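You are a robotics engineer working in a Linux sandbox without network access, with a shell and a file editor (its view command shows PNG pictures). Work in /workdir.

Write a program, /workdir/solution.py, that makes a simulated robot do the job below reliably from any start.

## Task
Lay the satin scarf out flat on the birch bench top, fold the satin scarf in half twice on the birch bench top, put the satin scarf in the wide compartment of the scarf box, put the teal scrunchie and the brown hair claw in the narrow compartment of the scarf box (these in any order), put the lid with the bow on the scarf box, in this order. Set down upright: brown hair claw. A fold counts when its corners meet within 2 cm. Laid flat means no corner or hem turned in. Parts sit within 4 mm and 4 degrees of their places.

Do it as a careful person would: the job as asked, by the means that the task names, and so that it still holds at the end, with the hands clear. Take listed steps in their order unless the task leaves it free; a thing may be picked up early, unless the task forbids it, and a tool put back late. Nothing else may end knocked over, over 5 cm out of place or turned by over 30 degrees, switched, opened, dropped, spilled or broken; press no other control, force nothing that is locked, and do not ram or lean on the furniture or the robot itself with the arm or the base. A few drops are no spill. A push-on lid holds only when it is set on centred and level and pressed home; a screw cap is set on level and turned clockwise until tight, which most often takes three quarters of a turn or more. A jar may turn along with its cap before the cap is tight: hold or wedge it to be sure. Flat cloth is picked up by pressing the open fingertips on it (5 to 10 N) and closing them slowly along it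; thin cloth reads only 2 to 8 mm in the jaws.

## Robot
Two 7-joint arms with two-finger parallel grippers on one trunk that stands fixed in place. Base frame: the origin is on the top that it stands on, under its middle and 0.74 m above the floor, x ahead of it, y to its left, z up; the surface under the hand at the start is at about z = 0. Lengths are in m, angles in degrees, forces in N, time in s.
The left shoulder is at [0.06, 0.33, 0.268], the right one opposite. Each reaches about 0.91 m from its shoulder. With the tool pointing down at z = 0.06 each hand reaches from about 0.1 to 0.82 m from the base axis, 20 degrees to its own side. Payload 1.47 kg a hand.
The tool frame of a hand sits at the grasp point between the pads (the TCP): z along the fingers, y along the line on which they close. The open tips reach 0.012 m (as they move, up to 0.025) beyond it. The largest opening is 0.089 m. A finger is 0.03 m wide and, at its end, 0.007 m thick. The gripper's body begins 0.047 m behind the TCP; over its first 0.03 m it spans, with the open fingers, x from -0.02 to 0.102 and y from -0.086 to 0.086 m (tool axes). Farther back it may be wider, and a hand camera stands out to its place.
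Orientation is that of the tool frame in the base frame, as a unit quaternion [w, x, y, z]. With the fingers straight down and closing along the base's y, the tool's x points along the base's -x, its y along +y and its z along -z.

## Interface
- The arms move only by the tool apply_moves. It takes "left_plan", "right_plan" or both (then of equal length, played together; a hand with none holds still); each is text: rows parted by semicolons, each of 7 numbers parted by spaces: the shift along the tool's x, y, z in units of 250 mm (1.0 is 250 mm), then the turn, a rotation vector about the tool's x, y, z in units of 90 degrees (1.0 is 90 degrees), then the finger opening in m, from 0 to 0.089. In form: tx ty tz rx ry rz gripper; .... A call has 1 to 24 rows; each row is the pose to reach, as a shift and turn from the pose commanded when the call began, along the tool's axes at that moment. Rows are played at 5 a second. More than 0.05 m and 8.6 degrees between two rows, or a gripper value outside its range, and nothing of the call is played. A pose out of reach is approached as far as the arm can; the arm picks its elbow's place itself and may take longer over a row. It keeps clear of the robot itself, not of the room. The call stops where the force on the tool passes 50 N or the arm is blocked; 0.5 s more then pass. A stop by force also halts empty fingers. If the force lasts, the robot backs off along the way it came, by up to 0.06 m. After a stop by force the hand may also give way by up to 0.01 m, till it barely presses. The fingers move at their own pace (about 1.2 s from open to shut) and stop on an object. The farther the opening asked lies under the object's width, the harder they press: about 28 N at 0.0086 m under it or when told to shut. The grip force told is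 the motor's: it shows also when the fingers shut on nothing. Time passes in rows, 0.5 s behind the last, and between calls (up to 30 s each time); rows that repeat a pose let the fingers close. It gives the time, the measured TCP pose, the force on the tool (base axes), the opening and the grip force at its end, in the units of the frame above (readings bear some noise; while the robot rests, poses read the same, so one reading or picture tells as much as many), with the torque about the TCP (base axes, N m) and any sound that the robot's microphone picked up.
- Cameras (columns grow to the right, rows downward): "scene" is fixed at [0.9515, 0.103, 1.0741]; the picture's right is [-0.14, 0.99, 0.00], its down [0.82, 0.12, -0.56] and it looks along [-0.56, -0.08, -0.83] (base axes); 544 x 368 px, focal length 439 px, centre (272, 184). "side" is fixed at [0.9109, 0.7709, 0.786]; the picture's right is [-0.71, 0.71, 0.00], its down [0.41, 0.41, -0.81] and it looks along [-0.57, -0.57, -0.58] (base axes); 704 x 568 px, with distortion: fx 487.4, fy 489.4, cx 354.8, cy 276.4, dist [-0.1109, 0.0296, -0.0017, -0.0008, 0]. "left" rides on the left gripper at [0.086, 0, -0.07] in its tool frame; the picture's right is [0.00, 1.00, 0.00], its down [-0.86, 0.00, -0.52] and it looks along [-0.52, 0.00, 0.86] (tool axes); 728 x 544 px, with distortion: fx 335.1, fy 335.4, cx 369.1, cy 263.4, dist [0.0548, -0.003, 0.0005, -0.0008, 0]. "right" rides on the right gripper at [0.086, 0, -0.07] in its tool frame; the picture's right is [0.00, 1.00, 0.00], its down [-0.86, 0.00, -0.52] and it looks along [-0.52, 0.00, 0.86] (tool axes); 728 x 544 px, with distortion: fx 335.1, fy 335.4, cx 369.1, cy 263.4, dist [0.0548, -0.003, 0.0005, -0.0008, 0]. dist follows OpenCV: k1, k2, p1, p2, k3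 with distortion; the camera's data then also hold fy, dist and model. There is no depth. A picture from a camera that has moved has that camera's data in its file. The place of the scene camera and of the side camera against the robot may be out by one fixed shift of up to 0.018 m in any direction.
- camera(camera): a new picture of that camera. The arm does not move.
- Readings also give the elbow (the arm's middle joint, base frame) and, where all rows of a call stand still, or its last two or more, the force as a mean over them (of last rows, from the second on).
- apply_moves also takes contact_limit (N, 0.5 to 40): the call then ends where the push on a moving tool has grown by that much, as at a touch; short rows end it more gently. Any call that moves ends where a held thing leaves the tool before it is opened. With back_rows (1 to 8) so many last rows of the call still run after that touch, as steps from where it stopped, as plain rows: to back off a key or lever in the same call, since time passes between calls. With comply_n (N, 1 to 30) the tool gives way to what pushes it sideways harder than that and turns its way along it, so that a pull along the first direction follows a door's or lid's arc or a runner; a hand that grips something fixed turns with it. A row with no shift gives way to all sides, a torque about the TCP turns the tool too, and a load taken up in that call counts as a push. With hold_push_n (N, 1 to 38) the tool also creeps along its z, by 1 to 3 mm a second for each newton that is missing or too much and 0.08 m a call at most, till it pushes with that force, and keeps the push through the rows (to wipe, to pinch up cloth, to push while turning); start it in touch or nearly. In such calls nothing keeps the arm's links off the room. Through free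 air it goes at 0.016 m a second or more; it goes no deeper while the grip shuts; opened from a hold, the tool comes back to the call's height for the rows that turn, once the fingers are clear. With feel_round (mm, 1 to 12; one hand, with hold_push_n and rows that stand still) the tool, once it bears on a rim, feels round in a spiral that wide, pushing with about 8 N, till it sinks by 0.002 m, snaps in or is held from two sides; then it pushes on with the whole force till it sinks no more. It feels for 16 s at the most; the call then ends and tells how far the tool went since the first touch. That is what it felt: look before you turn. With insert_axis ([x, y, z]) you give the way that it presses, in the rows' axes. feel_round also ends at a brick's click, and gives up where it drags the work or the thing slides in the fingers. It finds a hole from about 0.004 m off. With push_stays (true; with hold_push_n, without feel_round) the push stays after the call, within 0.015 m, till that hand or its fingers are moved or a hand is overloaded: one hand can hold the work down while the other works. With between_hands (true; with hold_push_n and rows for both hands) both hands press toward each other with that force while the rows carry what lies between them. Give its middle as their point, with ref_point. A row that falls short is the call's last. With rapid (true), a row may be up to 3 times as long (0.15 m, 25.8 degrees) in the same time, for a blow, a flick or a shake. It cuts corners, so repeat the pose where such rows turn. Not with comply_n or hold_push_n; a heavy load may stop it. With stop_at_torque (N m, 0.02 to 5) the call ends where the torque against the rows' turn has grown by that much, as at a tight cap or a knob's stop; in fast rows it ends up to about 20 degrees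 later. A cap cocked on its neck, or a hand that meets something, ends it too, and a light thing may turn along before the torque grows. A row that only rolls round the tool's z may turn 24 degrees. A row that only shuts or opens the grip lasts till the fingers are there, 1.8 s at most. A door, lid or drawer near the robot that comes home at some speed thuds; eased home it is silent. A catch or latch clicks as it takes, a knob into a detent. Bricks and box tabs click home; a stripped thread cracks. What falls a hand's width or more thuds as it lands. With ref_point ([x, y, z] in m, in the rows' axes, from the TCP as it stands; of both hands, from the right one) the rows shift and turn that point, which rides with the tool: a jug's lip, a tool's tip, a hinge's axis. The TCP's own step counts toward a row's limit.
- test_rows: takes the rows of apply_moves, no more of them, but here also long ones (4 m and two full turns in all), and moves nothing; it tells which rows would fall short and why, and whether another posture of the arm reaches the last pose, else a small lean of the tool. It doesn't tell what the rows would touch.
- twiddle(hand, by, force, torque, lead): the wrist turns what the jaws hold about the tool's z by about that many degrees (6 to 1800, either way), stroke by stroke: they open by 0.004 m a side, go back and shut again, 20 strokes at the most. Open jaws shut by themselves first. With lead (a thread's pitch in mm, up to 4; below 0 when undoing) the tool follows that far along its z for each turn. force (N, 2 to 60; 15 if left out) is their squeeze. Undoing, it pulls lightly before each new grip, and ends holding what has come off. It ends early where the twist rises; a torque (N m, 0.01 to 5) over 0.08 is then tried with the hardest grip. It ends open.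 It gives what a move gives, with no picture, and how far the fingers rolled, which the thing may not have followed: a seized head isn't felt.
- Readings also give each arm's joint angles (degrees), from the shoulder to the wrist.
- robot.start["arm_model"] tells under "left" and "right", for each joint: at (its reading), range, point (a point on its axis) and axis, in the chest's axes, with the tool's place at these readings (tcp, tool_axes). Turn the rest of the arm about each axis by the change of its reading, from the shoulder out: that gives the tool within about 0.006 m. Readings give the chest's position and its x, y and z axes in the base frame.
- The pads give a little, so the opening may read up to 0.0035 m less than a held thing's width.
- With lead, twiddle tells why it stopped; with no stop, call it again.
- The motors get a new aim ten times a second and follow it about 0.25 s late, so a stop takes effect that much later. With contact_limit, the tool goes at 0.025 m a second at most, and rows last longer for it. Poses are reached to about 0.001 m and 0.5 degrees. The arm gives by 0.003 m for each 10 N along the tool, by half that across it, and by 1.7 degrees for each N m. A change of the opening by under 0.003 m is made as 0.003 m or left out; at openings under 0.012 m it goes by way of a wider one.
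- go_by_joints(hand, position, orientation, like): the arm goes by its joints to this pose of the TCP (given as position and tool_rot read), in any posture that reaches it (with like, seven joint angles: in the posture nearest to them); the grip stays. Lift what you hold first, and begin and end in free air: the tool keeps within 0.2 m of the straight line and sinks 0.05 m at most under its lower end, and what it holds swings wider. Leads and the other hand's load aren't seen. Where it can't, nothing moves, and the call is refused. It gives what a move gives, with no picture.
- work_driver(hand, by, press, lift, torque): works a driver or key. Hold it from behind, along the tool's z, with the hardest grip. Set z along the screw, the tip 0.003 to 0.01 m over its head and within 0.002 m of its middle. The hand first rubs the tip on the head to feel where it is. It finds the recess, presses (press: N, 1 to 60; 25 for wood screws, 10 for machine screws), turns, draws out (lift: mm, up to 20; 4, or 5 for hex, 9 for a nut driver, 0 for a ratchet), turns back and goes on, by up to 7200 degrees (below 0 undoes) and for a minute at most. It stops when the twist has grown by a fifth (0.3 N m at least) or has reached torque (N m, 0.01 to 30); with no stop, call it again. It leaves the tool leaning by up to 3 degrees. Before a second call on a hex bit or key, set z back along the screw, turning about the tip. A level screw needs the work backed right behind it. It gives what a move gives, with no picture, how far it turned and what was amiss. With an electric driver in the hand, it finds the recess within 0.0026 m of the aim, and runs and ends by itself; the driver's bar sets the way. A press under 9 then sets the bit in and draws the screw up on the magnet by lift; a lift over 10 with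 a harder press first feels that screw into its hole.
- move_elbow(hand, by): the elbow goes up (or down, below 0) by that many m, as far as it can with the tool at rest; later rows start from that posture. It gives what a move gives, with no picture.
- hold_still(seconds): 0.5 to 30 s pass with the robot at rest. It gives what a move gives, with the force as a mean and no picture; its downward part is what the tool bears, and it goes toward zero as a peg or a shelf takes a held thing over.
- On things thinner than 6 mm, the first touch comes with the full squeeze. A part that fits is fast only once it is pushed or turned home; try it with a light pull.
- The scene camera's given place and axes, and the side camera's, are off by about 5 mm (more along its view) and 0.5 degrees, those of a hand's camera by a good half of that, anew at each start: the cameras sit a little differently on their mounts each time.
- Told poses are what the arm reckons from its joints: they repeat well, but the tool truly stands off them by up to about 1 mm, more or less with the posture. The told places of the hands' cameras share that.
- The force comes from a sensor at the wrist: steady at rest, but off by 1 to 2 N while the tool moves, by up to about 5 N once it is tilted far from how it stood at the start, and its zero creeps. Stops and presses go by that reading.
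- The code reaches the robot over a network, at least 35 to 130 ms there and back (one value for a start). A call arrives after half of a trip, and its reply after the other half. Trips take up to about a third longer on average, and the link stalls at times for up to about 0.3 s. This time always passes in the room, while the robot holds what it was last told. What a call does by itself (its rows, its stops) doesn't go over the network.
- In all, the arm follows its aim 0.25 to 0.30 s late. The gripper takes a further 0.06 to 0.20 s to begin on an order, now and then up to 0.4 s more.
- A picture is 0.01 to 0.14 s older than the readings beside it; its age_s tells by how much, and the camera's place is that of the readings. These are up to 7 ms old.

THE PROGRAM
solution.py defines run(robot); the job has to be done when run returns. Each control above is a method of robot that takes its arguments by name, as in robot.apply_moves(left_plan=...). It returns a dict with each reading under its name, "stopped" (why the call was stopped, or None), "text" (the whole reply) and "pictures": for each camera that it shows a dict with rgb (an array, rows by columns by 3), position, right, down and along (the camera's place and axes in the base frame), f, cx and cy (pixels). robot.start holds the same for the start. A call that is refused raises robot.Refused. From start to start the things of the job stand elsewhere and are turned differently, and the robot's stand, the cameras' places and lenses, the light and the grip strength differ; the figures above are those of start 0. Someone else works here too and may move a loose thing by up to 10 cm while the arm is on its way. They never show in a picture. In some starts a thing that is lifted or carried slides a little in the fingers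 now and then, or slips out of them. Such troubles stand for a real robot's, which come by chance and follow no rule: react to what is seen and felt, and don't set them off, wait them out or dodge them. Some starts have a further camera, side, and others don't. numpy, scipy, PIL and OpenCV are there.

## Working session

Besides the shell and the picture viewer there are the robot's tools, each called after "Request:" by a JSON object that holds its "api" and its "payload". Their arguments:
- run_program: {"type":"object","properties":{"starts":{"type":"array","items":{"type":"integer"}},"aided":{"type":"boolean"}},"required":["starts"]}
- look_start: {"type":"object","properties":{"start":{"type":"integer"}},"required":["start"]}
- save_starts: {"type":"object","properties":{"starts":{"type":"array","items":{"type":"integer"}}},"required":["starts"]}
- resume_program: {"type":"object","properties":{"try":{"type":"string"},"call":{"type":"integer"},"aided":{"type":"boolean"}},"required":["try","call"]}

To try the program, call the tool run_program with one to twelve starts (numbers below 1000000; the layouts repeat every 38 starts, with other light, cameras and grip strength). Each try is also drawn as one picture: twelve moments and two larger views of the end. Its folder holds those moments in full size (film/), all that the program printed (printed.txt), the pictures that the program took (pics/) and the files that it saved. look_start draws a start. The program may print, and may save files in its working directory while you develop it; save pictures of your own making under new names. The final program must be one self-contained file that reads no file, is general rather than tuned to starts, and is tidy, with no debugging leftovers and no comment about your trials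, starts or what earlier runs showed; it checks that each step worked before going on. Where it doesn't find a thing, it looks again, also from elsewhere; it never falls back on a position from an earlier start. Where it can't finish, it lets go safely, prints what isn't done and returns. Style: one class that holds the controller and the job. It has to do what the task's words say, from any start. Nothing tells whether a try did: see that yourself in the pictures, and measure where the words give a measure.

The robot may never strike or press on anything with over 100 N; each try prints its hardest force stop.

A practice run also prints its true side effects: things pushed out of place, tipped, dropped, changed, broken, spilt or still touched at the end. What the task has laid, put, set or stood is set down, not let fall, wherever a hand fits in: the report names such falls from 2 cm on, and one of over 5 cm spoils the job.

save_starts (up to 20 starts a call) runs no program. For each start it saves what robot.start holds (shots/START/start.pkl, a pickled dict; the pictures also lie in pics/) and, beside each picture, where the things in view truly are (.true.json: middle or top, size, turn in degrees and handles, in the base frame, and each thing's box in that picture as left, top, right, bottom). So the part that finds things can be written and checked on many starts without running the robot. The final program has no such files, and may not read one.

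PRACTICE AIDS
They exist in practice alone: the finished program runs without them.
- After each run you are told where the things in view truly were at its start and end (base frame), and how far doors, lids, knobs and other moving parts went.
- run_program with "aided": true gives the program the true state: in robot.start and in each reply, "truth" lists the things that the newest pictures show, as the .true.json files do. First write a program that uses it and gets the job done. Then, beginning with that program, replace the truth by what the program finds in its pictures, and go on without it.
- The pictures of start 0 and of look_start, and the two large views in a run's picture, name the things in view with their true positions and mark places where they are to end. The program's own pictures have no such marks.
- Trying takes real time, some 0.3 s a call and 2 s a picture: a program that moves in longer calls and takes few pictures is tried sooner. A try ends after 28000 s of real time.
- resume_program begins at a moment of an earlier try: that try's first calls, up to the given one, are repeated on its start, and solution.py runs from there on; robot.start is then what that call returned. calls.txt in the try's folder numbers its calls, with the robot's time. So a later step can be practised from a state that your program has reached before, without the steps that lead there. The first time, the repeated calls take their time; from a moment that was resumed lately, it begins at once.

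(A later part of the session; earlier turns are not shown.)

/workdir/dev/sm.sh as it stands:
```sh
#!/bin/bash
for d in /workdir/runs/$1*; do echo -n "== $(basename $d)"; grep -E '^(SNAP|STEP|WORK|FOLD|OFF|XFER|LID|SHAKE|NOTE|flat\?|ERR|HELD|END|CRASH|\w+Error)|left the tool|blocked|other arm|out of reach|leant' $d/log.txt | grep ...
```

Request:
{"api": "run_program", "payload": {"starts": [160,174,200,211,246,242,294,283,307,316,369,403], "aided": true}}

```text
start 160: the program ran to its end; ended at 243 s after 142 calls; force stops 0; side effects: none; picture: runs/021_start160/film.png
truly, at the start (base frame, m): satin scarf middle [0.361, -0.009, 0.022], its own corners [[0.384, -0.059, 0.0], [0.404, 0.077, 0.026], [0.331, 0.115, 0.005], [0.223, -0.087, 0.0]], 27% lying open; birch bench top top [0.238, -0.03, 0.0], turned 90.0 degrees; wide compartment of the scarf box top [0.504, 0.163, 0.004], turned -124.0 degrees; teal scrunchie middle [0.221, 0.267, 0.014], its own corners [[0.231, 0.24, 0.015], [0.247, 0.281, 0.013], [0.204, 0.289, 0.013], [0.205, 0.242, 0.014]], 71% lying open; narrow compartment of the scarf box top [0.385, 0.243, 0.004], turned -124.0 degrees; brown hair claw middle [0.231, 0.35, 0.019], turned 91.0 degrees; scarf box middle [0.473, 0.184, 0.021], turned -124.0 degrees; scarf box lid middle [0.461, -0.295, 0.021], turned -4.0 degrees
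truly, at the end (base frame, m): satin scarf middle [0.485, 0.13, 0.018], its own corners [[0.434, -0.002, 0.0], [0.441, 0.001, 0.001], [0.383, 0.171, 0.004], [0.394, 0.151, 0.006]], 32% lying open; birch bench top top [0.238, -0.03, 0.0], turned 90.0 degrees; wide compartment of the scarf box top [0.504, 0.163, 0.004], turned -124.0 degrees; teal scrunchie middle [0.221, 0.267, 0.014], its own corners [[0.231, 0.24, 0.015], [0.247, 0.281, 0.013], [0.204, 0.289, 0.013], [0.205, 0.242, 0.014]], 71% lying open; narrow compartment of the scarf box top [0.385, 0.244, 0.004], turned -124.0 degrees; brown hair claw middle [0.231, 0.35, 0.019], turned 91.0 degrees; scarf box middle [0.473, 0.184, 0.021], turned -124.0 degrees; scarf box lid middle [0.46, 0.539, 0.021], turned -90.0 degrees; small dish middle [0.226, 0.308, 0.005], turned 83.0 degrees
truly, parts that move: left window handle turns from 0 (shut) to 90 (open) degrees: 0 at the start, 0 to 0 on the way, 0 at the end

start 174: the program ran to its end; ended at 225 s after 131 calls; force stops 0; side effects: none; picture: runs/021_start174/film.png
truly, at the start (base frame, m): satin scarf middle [0.35, 0.056, 0.017], its own corners [[0.378, -0.005, 0.0], [0.47, 0.055, 0.001], [0.285, 0.159, 0.0], [0.161, 0.038, 0.0]], 38% lying open; birch bench top top [0.288, 0.164, 0.0], turned 45.0 degrees; wide compartment of the scarf box top [0.631, 0.269, 0.004], turned 38.0 degrees; teal scrunchie middle [0.522, 0.429, 0.014], its own corners [[0.532, 0.455, 0.015], [0.493, 0.435, 0.013], [0.52, 0.401, 0.013], [0.55, 0.437, 0.014]], 71% lying open; narrow compartment of the scarf box top [0.719, 0.156, 0.004], turned 38.0 degrees; brown hair claw middle [0.459, 0.373, 0.019], turned -130.0 degrees; scarf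 box middle [0.654, 0.24, 0.021], turned 38.0 degrees; scarf box lid middle [0.251, -0.229, 0.021], turned -144.0 degrees; small dish middle [0.491, 0.401, 0.005], turned -138.0 degrees
truly, at the end (base frame, m): satin scarf middle [0.399, -0.003, 0.002], its own corners [[0.487, 0.161, 0.0], [0.454, 0.172, 0.003], [0.217, -0.038, 0.006], [0.222, -0.054, 0.0]], 49% lying open; birch bench top top [0.288, 0.164, 0.0], turned 45.0 degrees; wide compartment of the scarf box top [0.631, 0.269, 0.004], turned 38.0 degrees; teal scrunchie middle [0.522, 0.429, 0.014], its own corners [[0.532, 0.455, 0.015], [0.493, 0.435, 0.013], [0.52, 0.401, 0.013], [0.55, 0.437, 0.014]], 71% lying open; narrow compartment of the scarf box top [0.719, 0.156, 0.004], turned 38.0 degrees; brown hair claw middle [0.459, 0.373, 0.019], turned -130.0 degrees; scarf box middle [0.654, 0.24, 0.021], turned 38.0 degrees; scarf box lid middle [0.738, 0.521, 0.021], turned -135.0 degrees; small dish middle [0.491, 0.401, 0.005], turned -138.0 degrees; red scrunchie middle [-0.017, -0.144, 0.014], its own corners [[-0.013, -0.172, 0.014], [0.011, -0.144, 0.013], [-0.022, -0.115, 0.013], [-0.045, -0.14, 0.014]], 71% lying open
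crash

start 200: the program ran to its end; ended at 169 s after 104 calls; force stops 0; side effects: none; picture: runs/021_start200/film.png
truly, at the start (base frame, m): satin scarf middle [0.338, -0.074, 0.018], its own corners [[0.413, -0.152, 0.0], [0.434, 0.006, 0.001], [0.229, -0.042, 0.0], [0.281, -0.208, 0.0]], 36% lying open; birch bench top top [0.238, -0.03, 0.0], turned 90.0 degrees; wide compartment of the scarf box top [0.454, 0.218, 0.004], turned 91.0 degrees; teal scrunchie middle [0.253, 0.177, 0.014], its own corners [[0.28, 0.172, 0.015], [0.252, 0.206, 0.013], [0.225, 0.172, 0.013], [0.266, 0.151, 0.014]], 70% lying open; narrow compartment of the scarf box top [0.597, 0.219, 0.004], turned 91.0 degrees; brown hair claw middle [0.183, 0.224, 0.019], turned 153.0 degrees; scarf box middle [0.491, 0.218, 0.021], turned 91.0 degrees; scarf box lid middle [0.478, -0.446, 0.021], turned -84.0 degrees; small dish middle [0.218, 0.201, 0.005], turned 145.0 degrees
truly, at the end (base frame, m): satin scarf middle [0.388, -0.134, 0.013], its own corners [[0.32, -0.04, 0.0], [0.319, -0.037, 0.002], [0.236, -0.225, 0.0], [0.481, -0.155, 0.0]], 33% lying open; birch bench top top [0.238, -0.03, 0.0], turned 90.0 degrees; wide compartment of the scarf box top [0.454, 0.218, 0.004], turned 91.0 degrees; teal scrunchie middle [0.253, 0.177, 0.014], its own corners [[0.28, 0.172, 0.015], [0.252, 0.206, 0.013], [0.225, 0.172, 0.013], [0.266, 0.151, 0.014]], 70% lying open; narrow compartment of the scarf box top [0.597, 0.219, 0.004], turned 91.0 degrees; brown hair claw middle [0.183, 0.224, 0.019], turned 153.0 degrees; scarf box middle [0.491, 0.218, 0.021], turned 91.0 degrees; scarf box lid middle [0.462, -0.516, 0.021], turned -84.0 degrees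; small dish middle [0.218, 0.201, 0.005], turned 145.0 degrees; red scrunchie middle [0.24, -0.464, 0.014], its own corners [[0.263, -0.48, 0.014], [0.26, -0.444, 0.013], [0.216, -0.447, 0.013], [0.217, -0.48, 0.014]], 71% lying open; ribbon reel middle [0.15, -0.464, 0.015], turned 90.0 degrees; order tray middle [0.195, -0.505, 0.006], turned 90.0 degrees
crash

start 211: the program ran to its end; ended at 228 s after 130 calls; force stops 0; side effects: none; picture: runs/021_start211/film.png
truly, at the start (base frame, m): satin scarf middle [0.448, 0.045, 0.018], its own corners [[0.423, -0.044, 0.0], [0.549, 0.004, 0.0], [0.408, 0.153, 0.0], [0.317, 0.027, 0.003]], 31% lying open; birch bench top top [0.288, 0.164, 0.0], turned 45.0 degrees; wide compartment of the scarf box top [0.646, 0.245, 0.004], turned 49.0 degrees; teal scrunchie middle [0.459, 0.38, 0.014], its own corners [[0.438, 0.361, 0.015], [0.482, 0.361, 0.013], [0.473, 0.404, 0.013], [0.43, 0.385, 0.014]], 71% lying open; narrow compartment of the scarf box top [0.754, 0.15, 0.004], turned 49.0 degrees; brown hair claw middle [0.54, 0.402, 0.019], turned 23.0 degrees; scarf box middle [0.674, 0.22, 0.021], turned 49.0 degrees; scarf box lid middle [0.231, -0.158, 0.021], turned 137.0 degrees; right window handle middle [0.182, 0.717, 0.607], turned to 0.0 degrees (shut 0.0, open 90.0); small dish middle [0.499, 0.391, 0.005], turned 15.0 degrees
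truly, at the end (base frame, m): satin scarf middle [0.403, 0.007, 0.008], its own corners [[0.283, 0.02, 0.0], [0.385, 0.092, 0.0], [0.282, -0.002, 0.0], [0.289, -0.009, 0.0]], 26% lying open; birch bench top top [0.288, 0.164, 0.0], turned 45.0 degrees; wide compartment of the scarf box top [0.646, 0.245, 0.004], turned 49.0 degrees; teal scrunchie middle [0.459, 0.38, 0.014], its own corners [[0.438, 0.361, 0.015], [0.482, 0.361, 0.013], [0.473, 0.404, 0.013], [0.43, 0.385, 0.014]], 71% lying open; narrow compartment of the scarf box top [0.754, 0.15, 0.004], turned 49.0 degrees; brown hair claw middle [0.54, 0.402, 0.019], turned 23.0 degrees; scarf box middle [0.674, 0.22, 0.021], turned 49.0 degrees; scarf box lid middle [0.742, 0.519, 0.021], turned -135.0 degrees; small dish middle [0.499, 0.391, 0.005], turned 15.0 degrees; red scrunchie middle [-0.017, -0.144, 0.014], its own corners [[-0.013, -0.172, 0.014], [0.011, -0.144, 0.013], [-0.022, -0.115, 0.013], [-0.045, -0.14, 0.014]], 71% lying open
truly, parts that move: right window handle turns from 0 (shut) to 90 (open) degrees: 0 at the start, 0 to 0 on the way, 0 at the end
crash

start 246: the program ran to its end; ended at 289 s after 167 calls; force stops 0; side effects: none; picture: runs/021_start246/film.png
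truly, at the start (base frame, m): satin scarf middle [0.357, 0.028, 0.021], its own corners [[0.419, -0.055, 0.0], [0.436, 0.081, 0.0], [0.275, 0.072, 0.0], [0.185, -0.021, 0.004]], 27% lying open; birch bench top top [0.238, -0.03, 0.0], turned 90.0 degrees; wide compartment of the scarf box top [0.512, 0.232, 0.004], turned -94.0 degrees; teal scrunchie middle [0.209, 0.261, 0.014], its own corners [[0.186, 0.278, 0.015], [0.195, 0.235, 0.013], [0.235, 0.252, 0.013], [0.209, 0.29, 0.014]], 72% lying open; narrow compartment of the scarf box top [0.369, 0.241, 0.004], turned -94.0 degrees; brown hair claw middle [0.246, 0.186, 0.019], turned -56.0 degrees; scarf box middle [0.475, 0.234, 0.021], turned -94.0 degrees; scarf box lid middle [0.47, -0.458, 0.021], turned -158.0 degrees; small dish middle [0.227, 0.223, 0.005], turned -64.0 degrees
truly, at the end (base frame, m): satin scarf middle [0.407, -0.115, 0.003], its own corners [[0.585, -0.188, 0.001], [0.236, -0.193, 0.0], [0.258, -0.207, 0.005], [0.566, -0.199, 0.002]], 47% lying open; birch bench top top [0.238, -0.03, 0.0], turned 90.0 degrees; wide compartment of the scarf box top [0.512, 0.232, 0.004], turned -94.0 degrees; teal scrunchie middle [0.209, 0.261, 0.014], its own corners [[0.186, 0.278, 0.015], [0.195, 0.235, 0.013], [0.235, 0.252, 0.013], [0.209, 0.29, 0.014]], 72% lying open; narrow compartment of the scarf box top [0.369, 0.241, 0.004], turned -94.0 degrees; brown hair claw middle [0.246, 0.186, 0.019], turned -56.0 degrees; scarf box middle [0.475, 0.234, 0.021], turned -94.0 degrees; scarf box lid middle [0.461, -0.5, 0.021], turned -180.0 degrees; small dish middle [0.227, 0.223, 0.005], turned -64.0 degrees; red scrunchie middle [0.24, -0.464, 0.014], its own corners [[0.263, -0.48,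 0.014], [0.26, -0.444, 0.013], [0.216, -0.447, 0.013], [0.217, -0.48, 0.014]], 71% lying open
crash

start 242: the program ran to its end; ended at 225 s after 128 calls; force stops 0; side effects: none; picture: runs/021_start242/film.png
truly, at the start (base frame, m): satin scarf middle [0.429, 0.034, 0.021], its own corners [[0.418, -0.049, 0.0], [0.537, 0.026, 0.006], [0.466, 0.156, 0.004], [0.303, -0.003, 0.0]], 31% lying open; birch bench top top [0.288, 0.164, 0.0], turned 45.0 degrees; wide compartment of the scarf box top [0.563, 0.155, 0.004], turned 144.0 degrees; teal scrunchie middle [0.45, 0.367, 0.014], its own corners [[0.451, 0.395, 0.015], [0.422, 0.362, 0.013], [0.459, 0.341, 0.013], [0.474, 0.385, 0.014]], 71% lying open; narrow compartment of the scarf box top [0.648, 0.271, 0.004], turned 144.0 degrees; brown hair claw middle [0.413, 0.292, 0.019], turned -108.0 degrees; scarf box middle [0.585, 0.185, 0.021], turned 144.0 degrees; scarf box lid middle [0.264, -0.194, 0.021], turned 118.0 degrees; small dish middle [0.432, 0.33, 0.005], turned -116.0 degrees; right window handle middle [0.182, 0.717, 0.607], turned to 0.0 degrees (shut 0.0, open 90.0)
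truly, at the end (base frame, m): satin scarf middle [0.354, -0.093, 0.002], its own corners [[0.532, -0.152, 0.0], [0.536, -0.15, 0.001], [0.293, 0.082, 0.001], [0.291, 0.084, 0.0]], 48% lying open; birch bench top top [0.288, 0.164, 0.0], turned 45.0 degrees; wide compartment of the scarf box top [0.563, 0.155, 0.004], turned 144.0 degrees; teal scrunchie middle [0.45, 0.367, 0.014], its own corners [[0.451, 0.395, 0.015], [0.422, 0.362, 0.013], [0.459, 0.341, 0.013], [0.474, 0.385, 0.014]], 71% lying open; narrow compartment of the scarf box top [0.648, 0.271, 0.004], turned 144.0 degrees; brown hair claw middle [0.413, 0.292, 0.019], turned -108.0 degrees; scarf box middle [0.585, 0.185, 0.021], turned 144.0 degrees; scarf box lid middle [0.741, 0.48, 0.021], turned 45.0 degrees; red scrunchie middle [-0.017, -0.144, 0.014], its own corners [[-0.013, -0.172, 0.014], [0.011, -0.144, 0.013], [-0.022, -0.115, 0.013], [-0.045, -0.14, 0.014]], 71% lying open; ribbon reel middle [-0.081, -0.081, 0.015], turned 45.0 degrees; order tray middle [-0.078, -0.141, 0.006], turned 45.0 degrees; pink hair claw middle [-0.075, -0.202, 0.019], turned 45.0 degrees
truly, parts that move: right window handle turns from 0 (shut) to 90 (open) degrees: 0 at the start, 0 to 0 on the way, 0 at the end
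crash

start 294: the program ran to its end; ended at 161 s after 97 calls; force stops 0; side effects: none; picture: runs/021_start294/film.png
truly, at the start (base frame, m): satin scarf middle [0.391, 0.024, 0.02], its own corners [[0.419, -0.065, 0.0], [0.495, 0.056, 0.001], [0.32, 0.15, 0.003], [0.21, -0.007, 0.0]], 31% lying open; birch bench top top [0.238, -0.03, 0.0], turned 90.0 degrees; wide compartment of the scarf box top [0.443, 0.262, 0.004], turned 82.0 degrees; teal scrunchie middle [0.239, 0.146, 0.014], its own corners [[0.262, 0.13, 0.015], [0.25, 0.172, 0.013], [0.211, 0.153, 0.013], [0.24, 0.117, 0.014]], 73% lying open; narrow compartment of the scarf box top [0.585, 0.242, 0.004], turned 82.0 degrees; brown hair claw middle [0.196, 0.218, 0.019], turned 129.0 degrees; scarf box middle [0.48, 0.257, 0.021], turned 82.0 degrees; scarf box lid middle [0.469, -0.45, 0.021], turned -175.0 degrees; small dish middle [0.217, 0.182, 0.005], turned 121.0 degrees
truly, at the end (base frame, m): satin scarf middle [0.377, -0.118, 0.007], its own corners [[0.328, -0.224, 0.0], [0.437, -0.1, 0.0], [0.221, -0.076, 0.0], [0.326, -0.219, 0.012]], 34% lying open; birch bench top top [0.238, -0.03, 0.0], turned 90.0 degrees; wide compartment of the scarf box top [0.443, 0.262, 0.004], turned 82.0 degrees; teal scrunchie middle [0.239, 0.146, 0.014], its own corners [[0.262, 0.13, 0.015], [0.25, 0.172, 0.013], [0.211, 0.153, 0.013], [0.24, 0.117, 0.014]], 73% lying open; narrow compartment of the scarf box top [0.585, 0.242, 0.004], turned 82.0 degrees; brown hair claw middle [0.196, 0.218, 0.019], turned 129.0 degrees; scarf box middle [0.48, 0.257, 0.021], turned 82.0 degrees; scarf box lid middle [0.48, -0.48, 0.021], turned -90.0 degrees; small dish middle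 [0.217, 0.182, 0.005], turned 121.0 degrees; red scrunchie middle [0.24, -0.464, 0.014], its own corners [[0.263, -0.48, 0.014], [0.26, -0.444, 0.013], [0.216, -0.446, 0.013], [0.217, -0.48, 0.014]], 71% lying open; ribbon reel middle [0.15, -0.464, 0.015], turned 90.0 degrees
crash

start 283: the program ran to its end; ended at 177 s after 104 calls; force stops 0; side effects: none; picture: runs/021_start283/film.png
truly, at the start (base frame, m): satin scarf middle [0.429, 0.013, 0.019], its own corners [[0.416, -0.089, 0.0], [0.51, 0.018, 0.0], [0.379, 0.121, 0.0], [0.283, 0.004, 0.002]], 33% lying open; birch bench top top [0.288, 0.164, 0.0], turned 45.0 degrees; wide compartment of the scarf box top [0.669, 0.169, 0.004], turned -47.0 degrees; teal scrunchie middle [0.459, 0.338, 0.014], its own corners [[0.454, 0.366, 0.015], [0.431, 0.329, 0.013], [0.472, 0.313, 0.013], [0.479, 0.359, 0.014]], 72% lying open; narrow compartment of the scarf box top [0.563, 0.072, 0.004], turned -47.0 degrees; brown hair claw middle [0.433, 0.258, 0.019], turned -99.0 degrees; scarf box middle [0.642, 0.144, 0.021], turned -47.0 degrees; scarf box lid middle [0.262, -0.201, 0.021], turned 52.0 degrees; small dish middle [0.446, 0.298, 0.005], turned -107.0 degrees; right window handle middle [0.182, 0.717, 0.607], turned to 0.0 degrees (shut 0.0, open 90.0)
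truly, at the end (base frame, m): satin scarf middle [0.311, -0.043, 0.01], its own corners [[0.325, 0.074, 0.0], [0.369, 0.039, 0.011], [0.341, 0.07, 0.006], [0.31, 0.029, 0.0]], 26% lying open; birch bench top top [0.288, 0.164, 0.0], turned 45.0 degrees; wide compartment of the scarf box top [0.669, 0.169, 0.004], turned -47.0 degrees; teal scrunchie middle [0.459, 0.338, 0.014], its own corners [[0.454, 0.366, 0.015], [0.431, 0.329, 0.013], [0.472, 0.313, 0.013], [0.479, 0.359, 0.014]], 72% lying open; narrow compartment of the scarf box top [0.563, 0.072, 0.004], turned -47.0 degrees; brown hair claw middle [0.433, 0.258, 0.019], turned -99.0 degrees; scarf box middle [0.642, 0.144, 0.021], turned -47.0 degrees; scarf box lid middle [0.421, 0.56, 0.021], turned 90.0 degrees; small dish middle [0.446, 0.298, 0.005], turned -107.0 degrees; red scrunchie middle [-0.017, -0.144, 0.014], its own corners [[-0.013, -0.172, 0.014], [0.011, -0.144, 0.013], [-0.022, -0.115, 0.013], [-0.045, -0.14, 0.014]], 71% lying open; order tray middle [-0.078, -0.141, 0.006], turned 45.0 degrees; pink hair claw middle [-0.075, -0.202, 0.019], turned 45.0 degrees; hair pin tin middle [-0.139, -0.139, 0.014], turned 45.0 degrees
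truly, parts that move: right window handle turns from 0 (shut) to 90 (open) degrees: 0 at the start, 0 to 0 on the way, 0 at the end
crash

start 307: the program ran to its end; ended at 181 s after 115 calls; force stops 0; side effects: none; picture: runs/021_start307/film.png
truly, at the start (base frame, m): satin scarf middle [0.363, -0.017, 0.021], its own corners [[0.391, -0.078, 0.0], [0.435, 0.042, 0.0], [0.256, 0.06, 0.001], [0.25, -0.114, 0.0]], 29% lying open; wide compartment of the scarf box top [0.46, 0.335, 0.004], turned 90.0 degrees; teal scrunchie middle [0.241, 0.27, 0.014], its own corners [[0.251, 0.296, 0.015], [0.213, 0.275, 0.013], [0.24, 0.241, 0.013], [0.269, 0.277, 0.014]], 71% lying open; narrow compartment of the scarf box top [0.603, 0.335, 0.004], turned 90.0 degrees; brown hair claw middle [0.18, 0.212, 0.019], turned -129.0 degrees; scarf box middle [0.497, 0.335, 0.021], turned 90.0 degrees; scarf box lid middle [0.477, -0.421, 0.021], turned -85.0 degrees; small dish middle [0.21, 0.241, 0.005], turned -137.0 degrees
truly, at the end (base frame, m): satin scarf middle [0.406, -0.023, 0.002], its own corners [[0.574, 0.06, 0.003], [0.238, 0.064, 0.001], [0.237, 0.057, 0.0], [0.576, 0.058, 0.0]], 49% lying open; birch bench top top [0.238, -0.03, 0.0], turned 90.0 degrees; wide compartment of the scarf box top [0.46, 0.335, 0.004], turned 90.0 degrees; teal scrunchie middle [0.241, 0.27, 0.014], its own corners [[0.251, 0.296, 0.015], [0.213, 0.275, 0.013], [0.24, 0.241, 0.013], [0.269, 0.277, 0.014]], 71% lying open; narrow compartment of the scarf box top [0.603, 0.335, 0.004], turned 90.0 degrees; brown hair claw middle [0.18, 0.212, 0.019], turned -129.0 degrees; scarf box middle [0.497, 0.335, 0.021], turned 90.0 degrees; scarf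 box lid middle [0.477, -0.421, 0.021], turned -85.0 degrees; small dish middle [0.21, 0.241, 0.005], turned -137.0 degrees
crash

start 316: the program ran to its end; ended at 311 s after 188 calls; force stops 0; side effects: none; picture: runs/021_start316/film.png
truly, at the start (base frame, m): satin scarf middle [0.449, 0.099, 0.022], its own corners [[0.434, 0.038, 0.0], [0.546, 0.081, 0.0], [0.511, 0.182, 0.0], [0.274, 0.141, 0.0]], 26% lying open; birch bench top top [0.288, 0.164, 0.0], turned 45.0 degrees; wide compartment of the scarf box top [0.632, 0.236, 0.004], turned 59.0 degrees; teal scrunchie middle [0.419, 0.3, 0.014], its own corners [[0.414, 0.273, 0.015], [0.448, 0.3, 0.013], [0.415, 0.328, 0.013], [0.393, 0.288, 0.014]], 71% lying open; narrow compartment of the scarf box top [0.755, 0.162, 0.004], turned 59.0 degrees; brown hair claw middle [0.47, 0.367, 0.019], turned 61.0 degrees; scarf box middle [0.664, 0.217, 0.021], turned 59.0 degrees; scarf box lid middle [0.26, -0.194, 0.021], turned -129.0 degrees; right window handle middle [0.182, 0.717, 0.607], turned to 0.0 degrees (shut 0.0, open 90.0); small dish middle [0.444, 0.334, 0.005], turned 53.0 degrees
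truly, at the end (base frame, m): satin scarf middle [0.378, -0.031, 0.003], its own corners [[0.259, -0.035, 0.001], [0.262, -0.039, 0.0], [0.266, -0.028, 0.0], [0.261, -0.035, 0.002]], 26% lying open; birch bench top top [0.288, 0.164, 0.0], turned 45.0 degrees; wide compartment of the scarf box top [0.632, 0.236, 0.004], turned 59.0 degrees; teal scrunchie middle [0.419, 0.3, 0.014], its own corners [[0.414, 0.273, 0.015], [0.448, 0.3, 0.013], [0.415, 0.328, 0.013], [0.393, 0.288, 0.014]], 71% lying open; narrow compartment of the scarf box top [0.755, 0.162, 0.004], turned 59.0 degrees; brown hair claw middle [0.47, 0.367, 0.019], turned 61.0 degrees; scarf box middle [0.664, 0.217, 0.021], turned 59.0 degrees; scarf box lid middle [0.44, 0.58, 0.021], turned -90.0 degrees; small dish middle [0.444, 0.334, 0.005], turned 53.0 degrees; red scrunchie middle [-0.017, -0.144, 0.014], its own corners [[-0.013, -0.172, 0.014], [0.011, -0.144, 0.013], [-0.022, -0.115, 0.013], [-0.045, -0.14, 0.014]], 71% lying open; ribbon reel middle [-0.081, -0.081, 0.015], turned 45.0 degrees; order tray middle [-0.078, -0.141, 0.006], turned 45.0 degrees
truly, parts that move: right window handle turns from 0 (shut) to 90 (open) degrees: 0 at the start, 0 to 0 on the way, 0 at the end

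start 369: the program ran to its end; ended at 220 s after 129 calls; force stops 0; side effects: none; picture: runs/021_start369/film.png
truly, at the start (base frame, m): satin scarf middle [0.367, -0.106, 0.017], its own corners [[0.437, -0.137, 0.0], [0.477, -0.033, 0.0], [0.238, -0.069, 0.0], [0.257, -0.214, 0.0]], 40% lying open; birch bench top top [0.238, -0.03, 0.0], turned 90.0 degrees; wide compartment of the scarf box top [0.435, 0.28, 0.004], turned 98.0 degrees; teal scrunchie middle [0.198, 0.23, 0.014], its own corners [[0.201, 0.202, 0.015], [0.226, 0.238, 0.013], [0.186, 0.255, 0.013], [0.177, 0.21, 0.014]], 72% lying open; narrow compartment of the scarf box top [0.577, 0.299, 0.004], turned 98.0 degrees; brown hair claw middle [0.226, 0.309, 0.019], turned 78.0 degrees; scarf box middle [0.472, 0.285, 0.021], turned 98.0 degrees; scarf box lid middle [0.476, -0.423, 0.021], turned -16.0 degrees; small dish middle [0.212, 0.27, 0.005], turned 70.0 degrees
truly, at the end (base frame, m): satin scarf middle [0.377, -0.084, 0.009], its own corners [[0.33, 0.02, 0.0], [0.321, 0.021, 0.011], [0.231, -0.06, 0.0], [0.399, -0.159, 0.0]], 33% lying open; birch bench top top [0.238, -0.03, 0.0], turned 90.0 degrees; wide compartment of the scarf box top [0.435, 0.28, 0.004], turned 98.0 degrees; teal scrunchie middle [0.198, 0.23, 0.014], its own corners [[0.201, 0.202, 0.015], [0.226, 0.238, 0.013], [0.186, 0.255, 0.013], [0.177, 0.21, 0.014]], 72% lying open; narrow compartment of the scarf box top [0.577, 0.299, 0.004], turned 98.0 degrees; brown hair claw middle [0.226, 0.309, 0.019], turned 78.0 degrees; scarf box middle [0.472, 0.285, 0.021], turned 98.0 degrees; scarf box lid middle [0.48, -0.46, 0.021], turned 0.0 degrees; red scrunchie middle [0.24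, -0.464, 0.014], its own corners [[0.263, -0.48, 0.014], [0.26, -0.444, 0.013], [0.216, -0.446, 0.013], [0.217, -0.48, 0.014]], 71% lying open; pink hair claw middle [0.24, -0.546, 0.019], turned 90.0 degrees; order tray middle [0.195, -0.505, 0.006], turned 90.0 degrees; ribbon reel middle [0.15, -0.464, 0.015], turned 90.0 degrees; hair pin tin middle [0.15, -0.546, 0.014], turned 90.0 degrees; small dish middle [0.212, 0.27, 0.005], turned 70.0 degrees
truly, parts that move: teal postal box inner wall turns from 90 (shut) to 0 (open) degrees: 0 at the start, 0 to 0 on the way, 0 at the end; teal postal box front wall turns from 90 (shut) to 0 (open) degrees: -0 at the start, -0 to -0 on the way, -0 at the end; teal postal box right front ear turns from 90 (shut) to 0 (open) degrees: -0 at the start, -0 to -0 on the way, -0 at the end
crash

start 403: the program ran to its end; ended at 171 s after 92 calls; force stops 0; side effects: none; picture: runs/021_start403/film.png
truly, at the start (base frame, m): satin scarf middle [0.289, 0.154, 0.019], its own corners [[0.265, 0.068, 0.0], [0.365, 0.175, 0.005], [0.248, 0.258, 0.0], [0.164, 0.132, 0.0]], 31% lying open; birch bench top top [0.217, 0.235, 0.0], turned 45.0 degrees; wide compartment of the scarf box top [0.588, 0.303, 0.004], turned 43.0 degrees; teal scrunchie middle [0.372, 0.346, 0.014], its own corners [[0.393, 0.328, 0.015], [0.387, 0.371, 0.013], [0.346, 0.357, 0.013], [0.37, 0.317, 0.014]], 70% lying open; narrow compartment of the scarf box top [0.686, 0.198, 0.004], turned 43.0 degrees; brown hair claw middle [0.34, 0.424, 0.019], turned 120.0 degrees; scarf box middle [0.613, 0.276, 0.021], turned 43.0 degrees; scarf box lid middle [0.161, -0.148, 0.021], turned 49.0 degrees; small dish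 middle [0.356, 0.385, 0.005], turned 112.0 degrees
truly, at the end (base frame, m): satin scarf middle [0.248, 0.112, 0.006], its own corners [[0.28, 0.074, 0.0], [0.048, 0.025, 0.03], [0.393, 0.061, 0.001], [0.394, 0.297, 0.003]], 56% lying open; birch bench top top [0.217, 0.235, 0.0], turned 45.0 degrees; wide compartment of the scarf box top [0.588, 0.303, 0.004], turned 43.0 degrees; teal scrunchie middle [0.372, 0.346, 0.014], its own corners [[0.393, 0.328, 0.015], [0.387, 0.371, 0.013], [0.346, 0.357, 0.013], [0.37, 0.317, 0.014]], 70% lying open; narrow compartment of the scarf box top [0.686, 0.198, 0.004], turned 43.0 degrees; brown hair claw middle [0.34, 0.424, 0.019], turned 120.0 degrees; scarf box middle [0.613, 0.276, 0.021], turned 43.0 degrees; scarf box lid middle [0.56, 0.6, 0.021], turned 90.0 degrees
crash
```

```bash
cd /workdir/dev; ./sm.sh 021 'out of reach, approached as far as the arm can: row 1( /|$)'
```

```text
== 021_start160A.26 A.86 A.99 
 FOLD 1 t=136 #79 -29 0 2.1 off 4 flat [-177 171 -166 171][-173 -169 175 167] z 8 HELD 2.0 2.0 ERR 1 True 9 [168 350 173 359] 1.0 free [8 3 -2 -8][176 169 -172 -173] z 13 
 FOLD 2 t=163 #94 -120 0 6.0 off -3 flat [-172 -173 169 177][0 5 0 -5] z 13 HELD 3.2 2.9 ERR 2 True 13 [165 169 171 179] 1.0 free [-2 -1 5 -2][0 2 -7 4] z 19 
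 XFER 0 0 #112 .1 -3 before [-2 -1 5 -2][1 2 -7 4] z 19 HELD 2.3 after [-13 5 9 -1][4 -2 -6 4] z 28 ERR 3 25 
 XFER 2 1 #128 .3 84 before [4 -2 -6 4][13 -5 -9 1] z 28 HELD 2.0 after [-48 -58 50 56][-55 -76 68 63] z 56 ERR 3 180 END t=243 wall=1100 
== 021_start174A.38 A.93 A.99 
 FOLD 1 t=130 #74 -45 -3 .4 off -2 flat [-169 172 -173 171][-174 -171 175 171] z 8 HELD 2.1 2.1 ERR 1 True 35 [177 347 160 353] 1.02 free [3 9 10 -22][184 165 -167 -182] z 23 
 FOLD 2 t=155 #89 45 0 4.0 off -6 flat [-184 -165 182 167][1 7 -20 12] z 23 HELD 2.1 2.1 NOTE wd#99 ERR 2 False 355 [181 333 168 348] 1.99 ERR 1 False 39 [181 333 168 348] 1.0 
 FOLD 2 t=176 #102 45 0 2.3 off -5 flat [-174 -168 180 162][6 0 -20 14] z 22 HELD 2.1 1.7 NOTE wd#112 ERR 2 False 347 [179 323 170 347] 1.95 ERR 1 False 35 [179 323 170 347] .97 
 FOLD 2 t=200 #117 45 1 2.3 off -3 flat [-167 -169 178 159][7 -4 -17 13] z 22 HELD 2.1 1.7 NOTE wd#126 ERR 2 False 341 [180 314 173 342] 1.93 ERR 1 False 35 [180 314 173 342] .96 free [160 168 -172 -156][-21 -6 29 -2] z 22 CRASH Traceback (most recent call last): END t=224 wall=880 
== 021_start200A.35 A.76 A.98 
 FOLD 1 t=110 #69 -90 0 .6 off 0 flat [-170 172 -173 170][-175 -170 174 171] z 13 HELD 1.9 1.9 NOTE wd#82 ERR 1 True 29 [180 348 176 346] 1.03 free [9 -20 18 -6][174 178 -179 -172] z 18 
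 FOLD 2 t=143 #88 0 -1 4.1 off 1 flat [-174 -178 172 180][12 -17 -10 14] z 18 HELD 1.9 ERR 2 False 255 [169 209 74 313] 1.29 ERR 1 False 198 [169 209 74 313] .64 free [20 103 -142 19][-77 111 41 -74] z 39 CRASH Traceback (most recent call last): END t=169 wall=735 
== 021_start211A.31 A.61 A.74 A.91 A.97 
 FOLD 1 t=178 #100 -45 0 .1 off 1 flat [-166 172 -175 170][-173 -168 170 170] z 11 HELD 1.7 1.7 ERR 1 True 9 [173 342 167 353] .98 free [-1 -4 7 -1][174 170 -171 -173] z 13 
 FOLD 2 t=203 #115 45 0 3.1 off -3 flat [-174 -170 172 171][2 -1 -4 4] z 13 HELD 2.4 ERR 2 True 139 [173 176 169 175] 1.02 ERR 1 False 22 [173 176 169 175] .51 free [39 39 23 -100][0 10 -15 6] z 27 CRASH Traceback (most recent call last): ValueError: min() iterable argument is empty END t=228 wall=1067 
== 021_start242A.32 A.79 A.99 
 FOLD 1 t=134 #77 -135 0 1.0 off 0 flat [-169 175 -177 172][-172 -174 172 174] z 7 HELD 2.0 2.0 ERR 1 True 12 [343 168 356 174] 1.01 free [-3 1 6 -5][175 174 -172 -176] z 17 
 FOLD 2 t=157 #91 -45 0 4.0 off -3 flat [-175 -174 176 172][-2 3 -6 5] z 17 HELD 2.8 1.6 NOTE wd#101 ERR 2 False 343 [340 166 351 173] 1.97 ERR 1 True 5 [340 166 351 173] .98 
 FOLD 2 t=180 #104 -45 -2 4.5 off -2 flat [-170 -172 171 171][-2 0 -1 4] z 18 HELD 3.2 1.6 NOTE wd#112 ERR 2 False 345 [342 167 350 173] 1.96 ERR 1 True 5 [342 167 350 173] .98 
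 FOLD 2 t=200 #115 -45 -1 4.4 off 0 flat [-170 -172 171 172][-2 -1 -1 3] z 19 HELD 3.6 2.0 NOTE wd#123 ERR 2 False 339 [337 166 350 174] 1.95 ERR 1 True 5 [337 166 350 174] .97 free [167 170 -168 -169][3 3 -1 -5] z 18 CRASH Traceback (most recent call last): END t=225 wall=926 
== 021_start246A.28 A.35 A.68 A.83 A.99 
 FOLD 1 t=199 #112 90 5 2.4 off -1 flat [-178 175 -168 171][-172 -174 173 173] z 8 HELD 1.6 1.6 ERR 1 True 14 [356 165 345 172] .99 free [9 -2 -5 -3][170 179 -175 -173] z 19 
 FOLD 2 t=229 #129 0 1 4.5 off -3 flat [-175 -173 179 170][1 -1 6 -5] z 19 HELD 1.6 2.1 ERR 2 False 346 [344 163 343 164] 1.94 ERR 1 True 16 [344 163 343 164] .97 
 FOLD 2 t=248 #141 0 1 4.5 off -1 flat [-165 -171 175 161][2 4 1 -7] z 19 HELD 2.3 2.3 ERR 2 False 345 [163 336 156 344] 1.9 ERR 1 False 28 [163 336 156 344] .95 
 FOLD 2 t=268 #153 0 0 4.5 off -3 flat [-151 -174 171 153][-7 8 5 -5] z 26 HELD 2.3 2.9 ERR 2 False 349 [161 336 155 347] 1.92 ERR 1 False 27 [161 336 155 347] .96 free [153 175 -174 -155][10 -4 -9 2] z 28 CRASH Traceback (most recent call last): END t=289 wall=1239 
== 021_start283A.33 A.94 A.98 
 FOLD 1 t=127 #72 -59 0 1.6 off -1 flat [-174 173 -171 171][-171 -176 171 175] z 10 HELD 1.5 1.5 ERR 1 False 14 [167 352 159 357] .99 free [2 -6 0 4][169 179 -176 -172] z 17 
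 FOLD 2 t=153 #88 -149 -1 1.8 off -1 flat [-176 -172 180 169][4 -1 3 -5] z 17 HELD 1.9 ERR 2 True 61 [168 172 171 177] 1.02 ERR 1 False 42 [168 172 171 177] .51 free [13 21 1 -35][12 -28 24 -8] z 34 CRASH Traceback (most recent call last): ValueError: min() iterable argument is empty END t=177 wall=735 
== 021_start294A.3 A.97 
 FOLD 1 t=104 #64 90 -3 2.4 off -1 flat [-176 174 -169 170][-174 -168 175 167] z 13 HELD 1.9 1.9 ERR 1 True 7 [355 163 347 171] .99 free [5 1 0 -6][176 170 -173 -174] z 18 
 FOLD 2 t=134 #80 0 0 4.3 off 1 flat [-173 -174 170 176][-1 5 0 -4] z 18 HELD 1.5 ERR 2 False 217 [128 259 156 200] 1.34 ERR 1 False 163 [128 259 156 200] .67 free [2 107 -109 0][64 -79 -55 69] z 37 CRASH Traceback (most recent call last): END t=160 wall=685 
== 021_start307A.29 A.7 A.99 
 FOLD 1 t=100 #61 -90 1 1.2 off 0 flat [-175 171 -170 175][-173 -175 173 175] z 9 HELD 1.6 1.6 ERR 1 True 11 [348 174 354 173] 1.0 free [8 -3 -2 -3][174 176 -177 -174] z 14 
 FOLD 2 t=130 #77 0 1 3.7 off 1 flat [-174 -176 174 177][4 -7 1 2] z 14 HELD 2.4 1.6 ERR 2 False 341 [338 174 345 173] 1.93 ERR 1 True 7 [338 174 345 173] .97 
 FOLD 2 t=145 #89 0 0 3.6 off 1 flat [-169 -170 171 169][3 -4 0 2] z 15 HELD 2.7 1.9 ERR 2 False 342 [338 174 344 173] 1.93 ERR 1 True 7 [338 174 344 173] .97 
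 FOLD 2 t=163 #101 0 0 3.6 off 1 flat [-171 -170 172 169][3 -4 0 2] z 15 HELD 2.4 1.9 ERR 2 False 339 [333 175 345 172] 1.92 ERR 1 False 7 [333 175 345 172] .96 free [168 169 -170 -168][-4 3 2 0] z 15 CRASH Traceback (most recent call last): END t=181 wall=873 
== 021_start316A.26 A.56 A.96 A.95 NOTE wd#118 right A.98 
 FOLD 1 t=208 #122 45 -2 .7 off 3 flat [-169 163 -169 175][-174 -171 172 173] z 18 HELD 1.9 1.9 ERR 1 True 10 [354 166 343 170] .98 free [8 2 -2 -7][174 173 -172 -174] z 12 
 FOLD 2 t=232 #138 135 1 3.9 off 1 flat [-174 -173 175 172][2 -3 -2 3] z 12 HELD 3.1 2.9 NOTE wd#152 ERR 2 True 18 [181 174 173 171] 1.03 free [-1 4 5 -9][-4 3 6 -5] z 17 
 XFER 0 0 #160 .3 -92 before [-1 5 5 -9][-4 2 6 -5] z 17 HELD 3.1 after [2 3 3 -8][1 -2 3 -2] z 19 ERR 3 12 
 XFER 3 1 #176 .1 12 before [2 3 3 -8][0 -2 3 -1] z 19 HELD .7 after [1 3 3 -7][0 -2 3 -1] z 19 ERR 3 12 END t=311 wall=1321 
== 021_start369A.39 A.71 A.96 A.98 
 FOLD 1 t=162 #95 -90 2 .6 off 0 flat [-172 166 -168 174][-173 -173 172 174] z 8 HELD 1.5 2.0 ERR 1 True 8 [170 345 168 354] .98 free [3 -5 0 2][173 174 -174 -174] z 13 
 FOLD 2 t=194 #113 0 0 4.0 off 3 flat [-174 -174 174 173][3 -5 2 0] z 13 HELD 1.5 ERR 2 False 196 [105 262 200 201] 1.28 ERR 1 False 122 [105 262 200 201] .64 free [-1 89 -79 -10][-66 15 114 -64] z 53 CRASH Traceback (most recent call last): END t=220 wall=929 
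== 021_start403A.3 A.35 A.87 A.41 A.56 CRASH Traceback (most recent call last): END t=171 wall=763 
```

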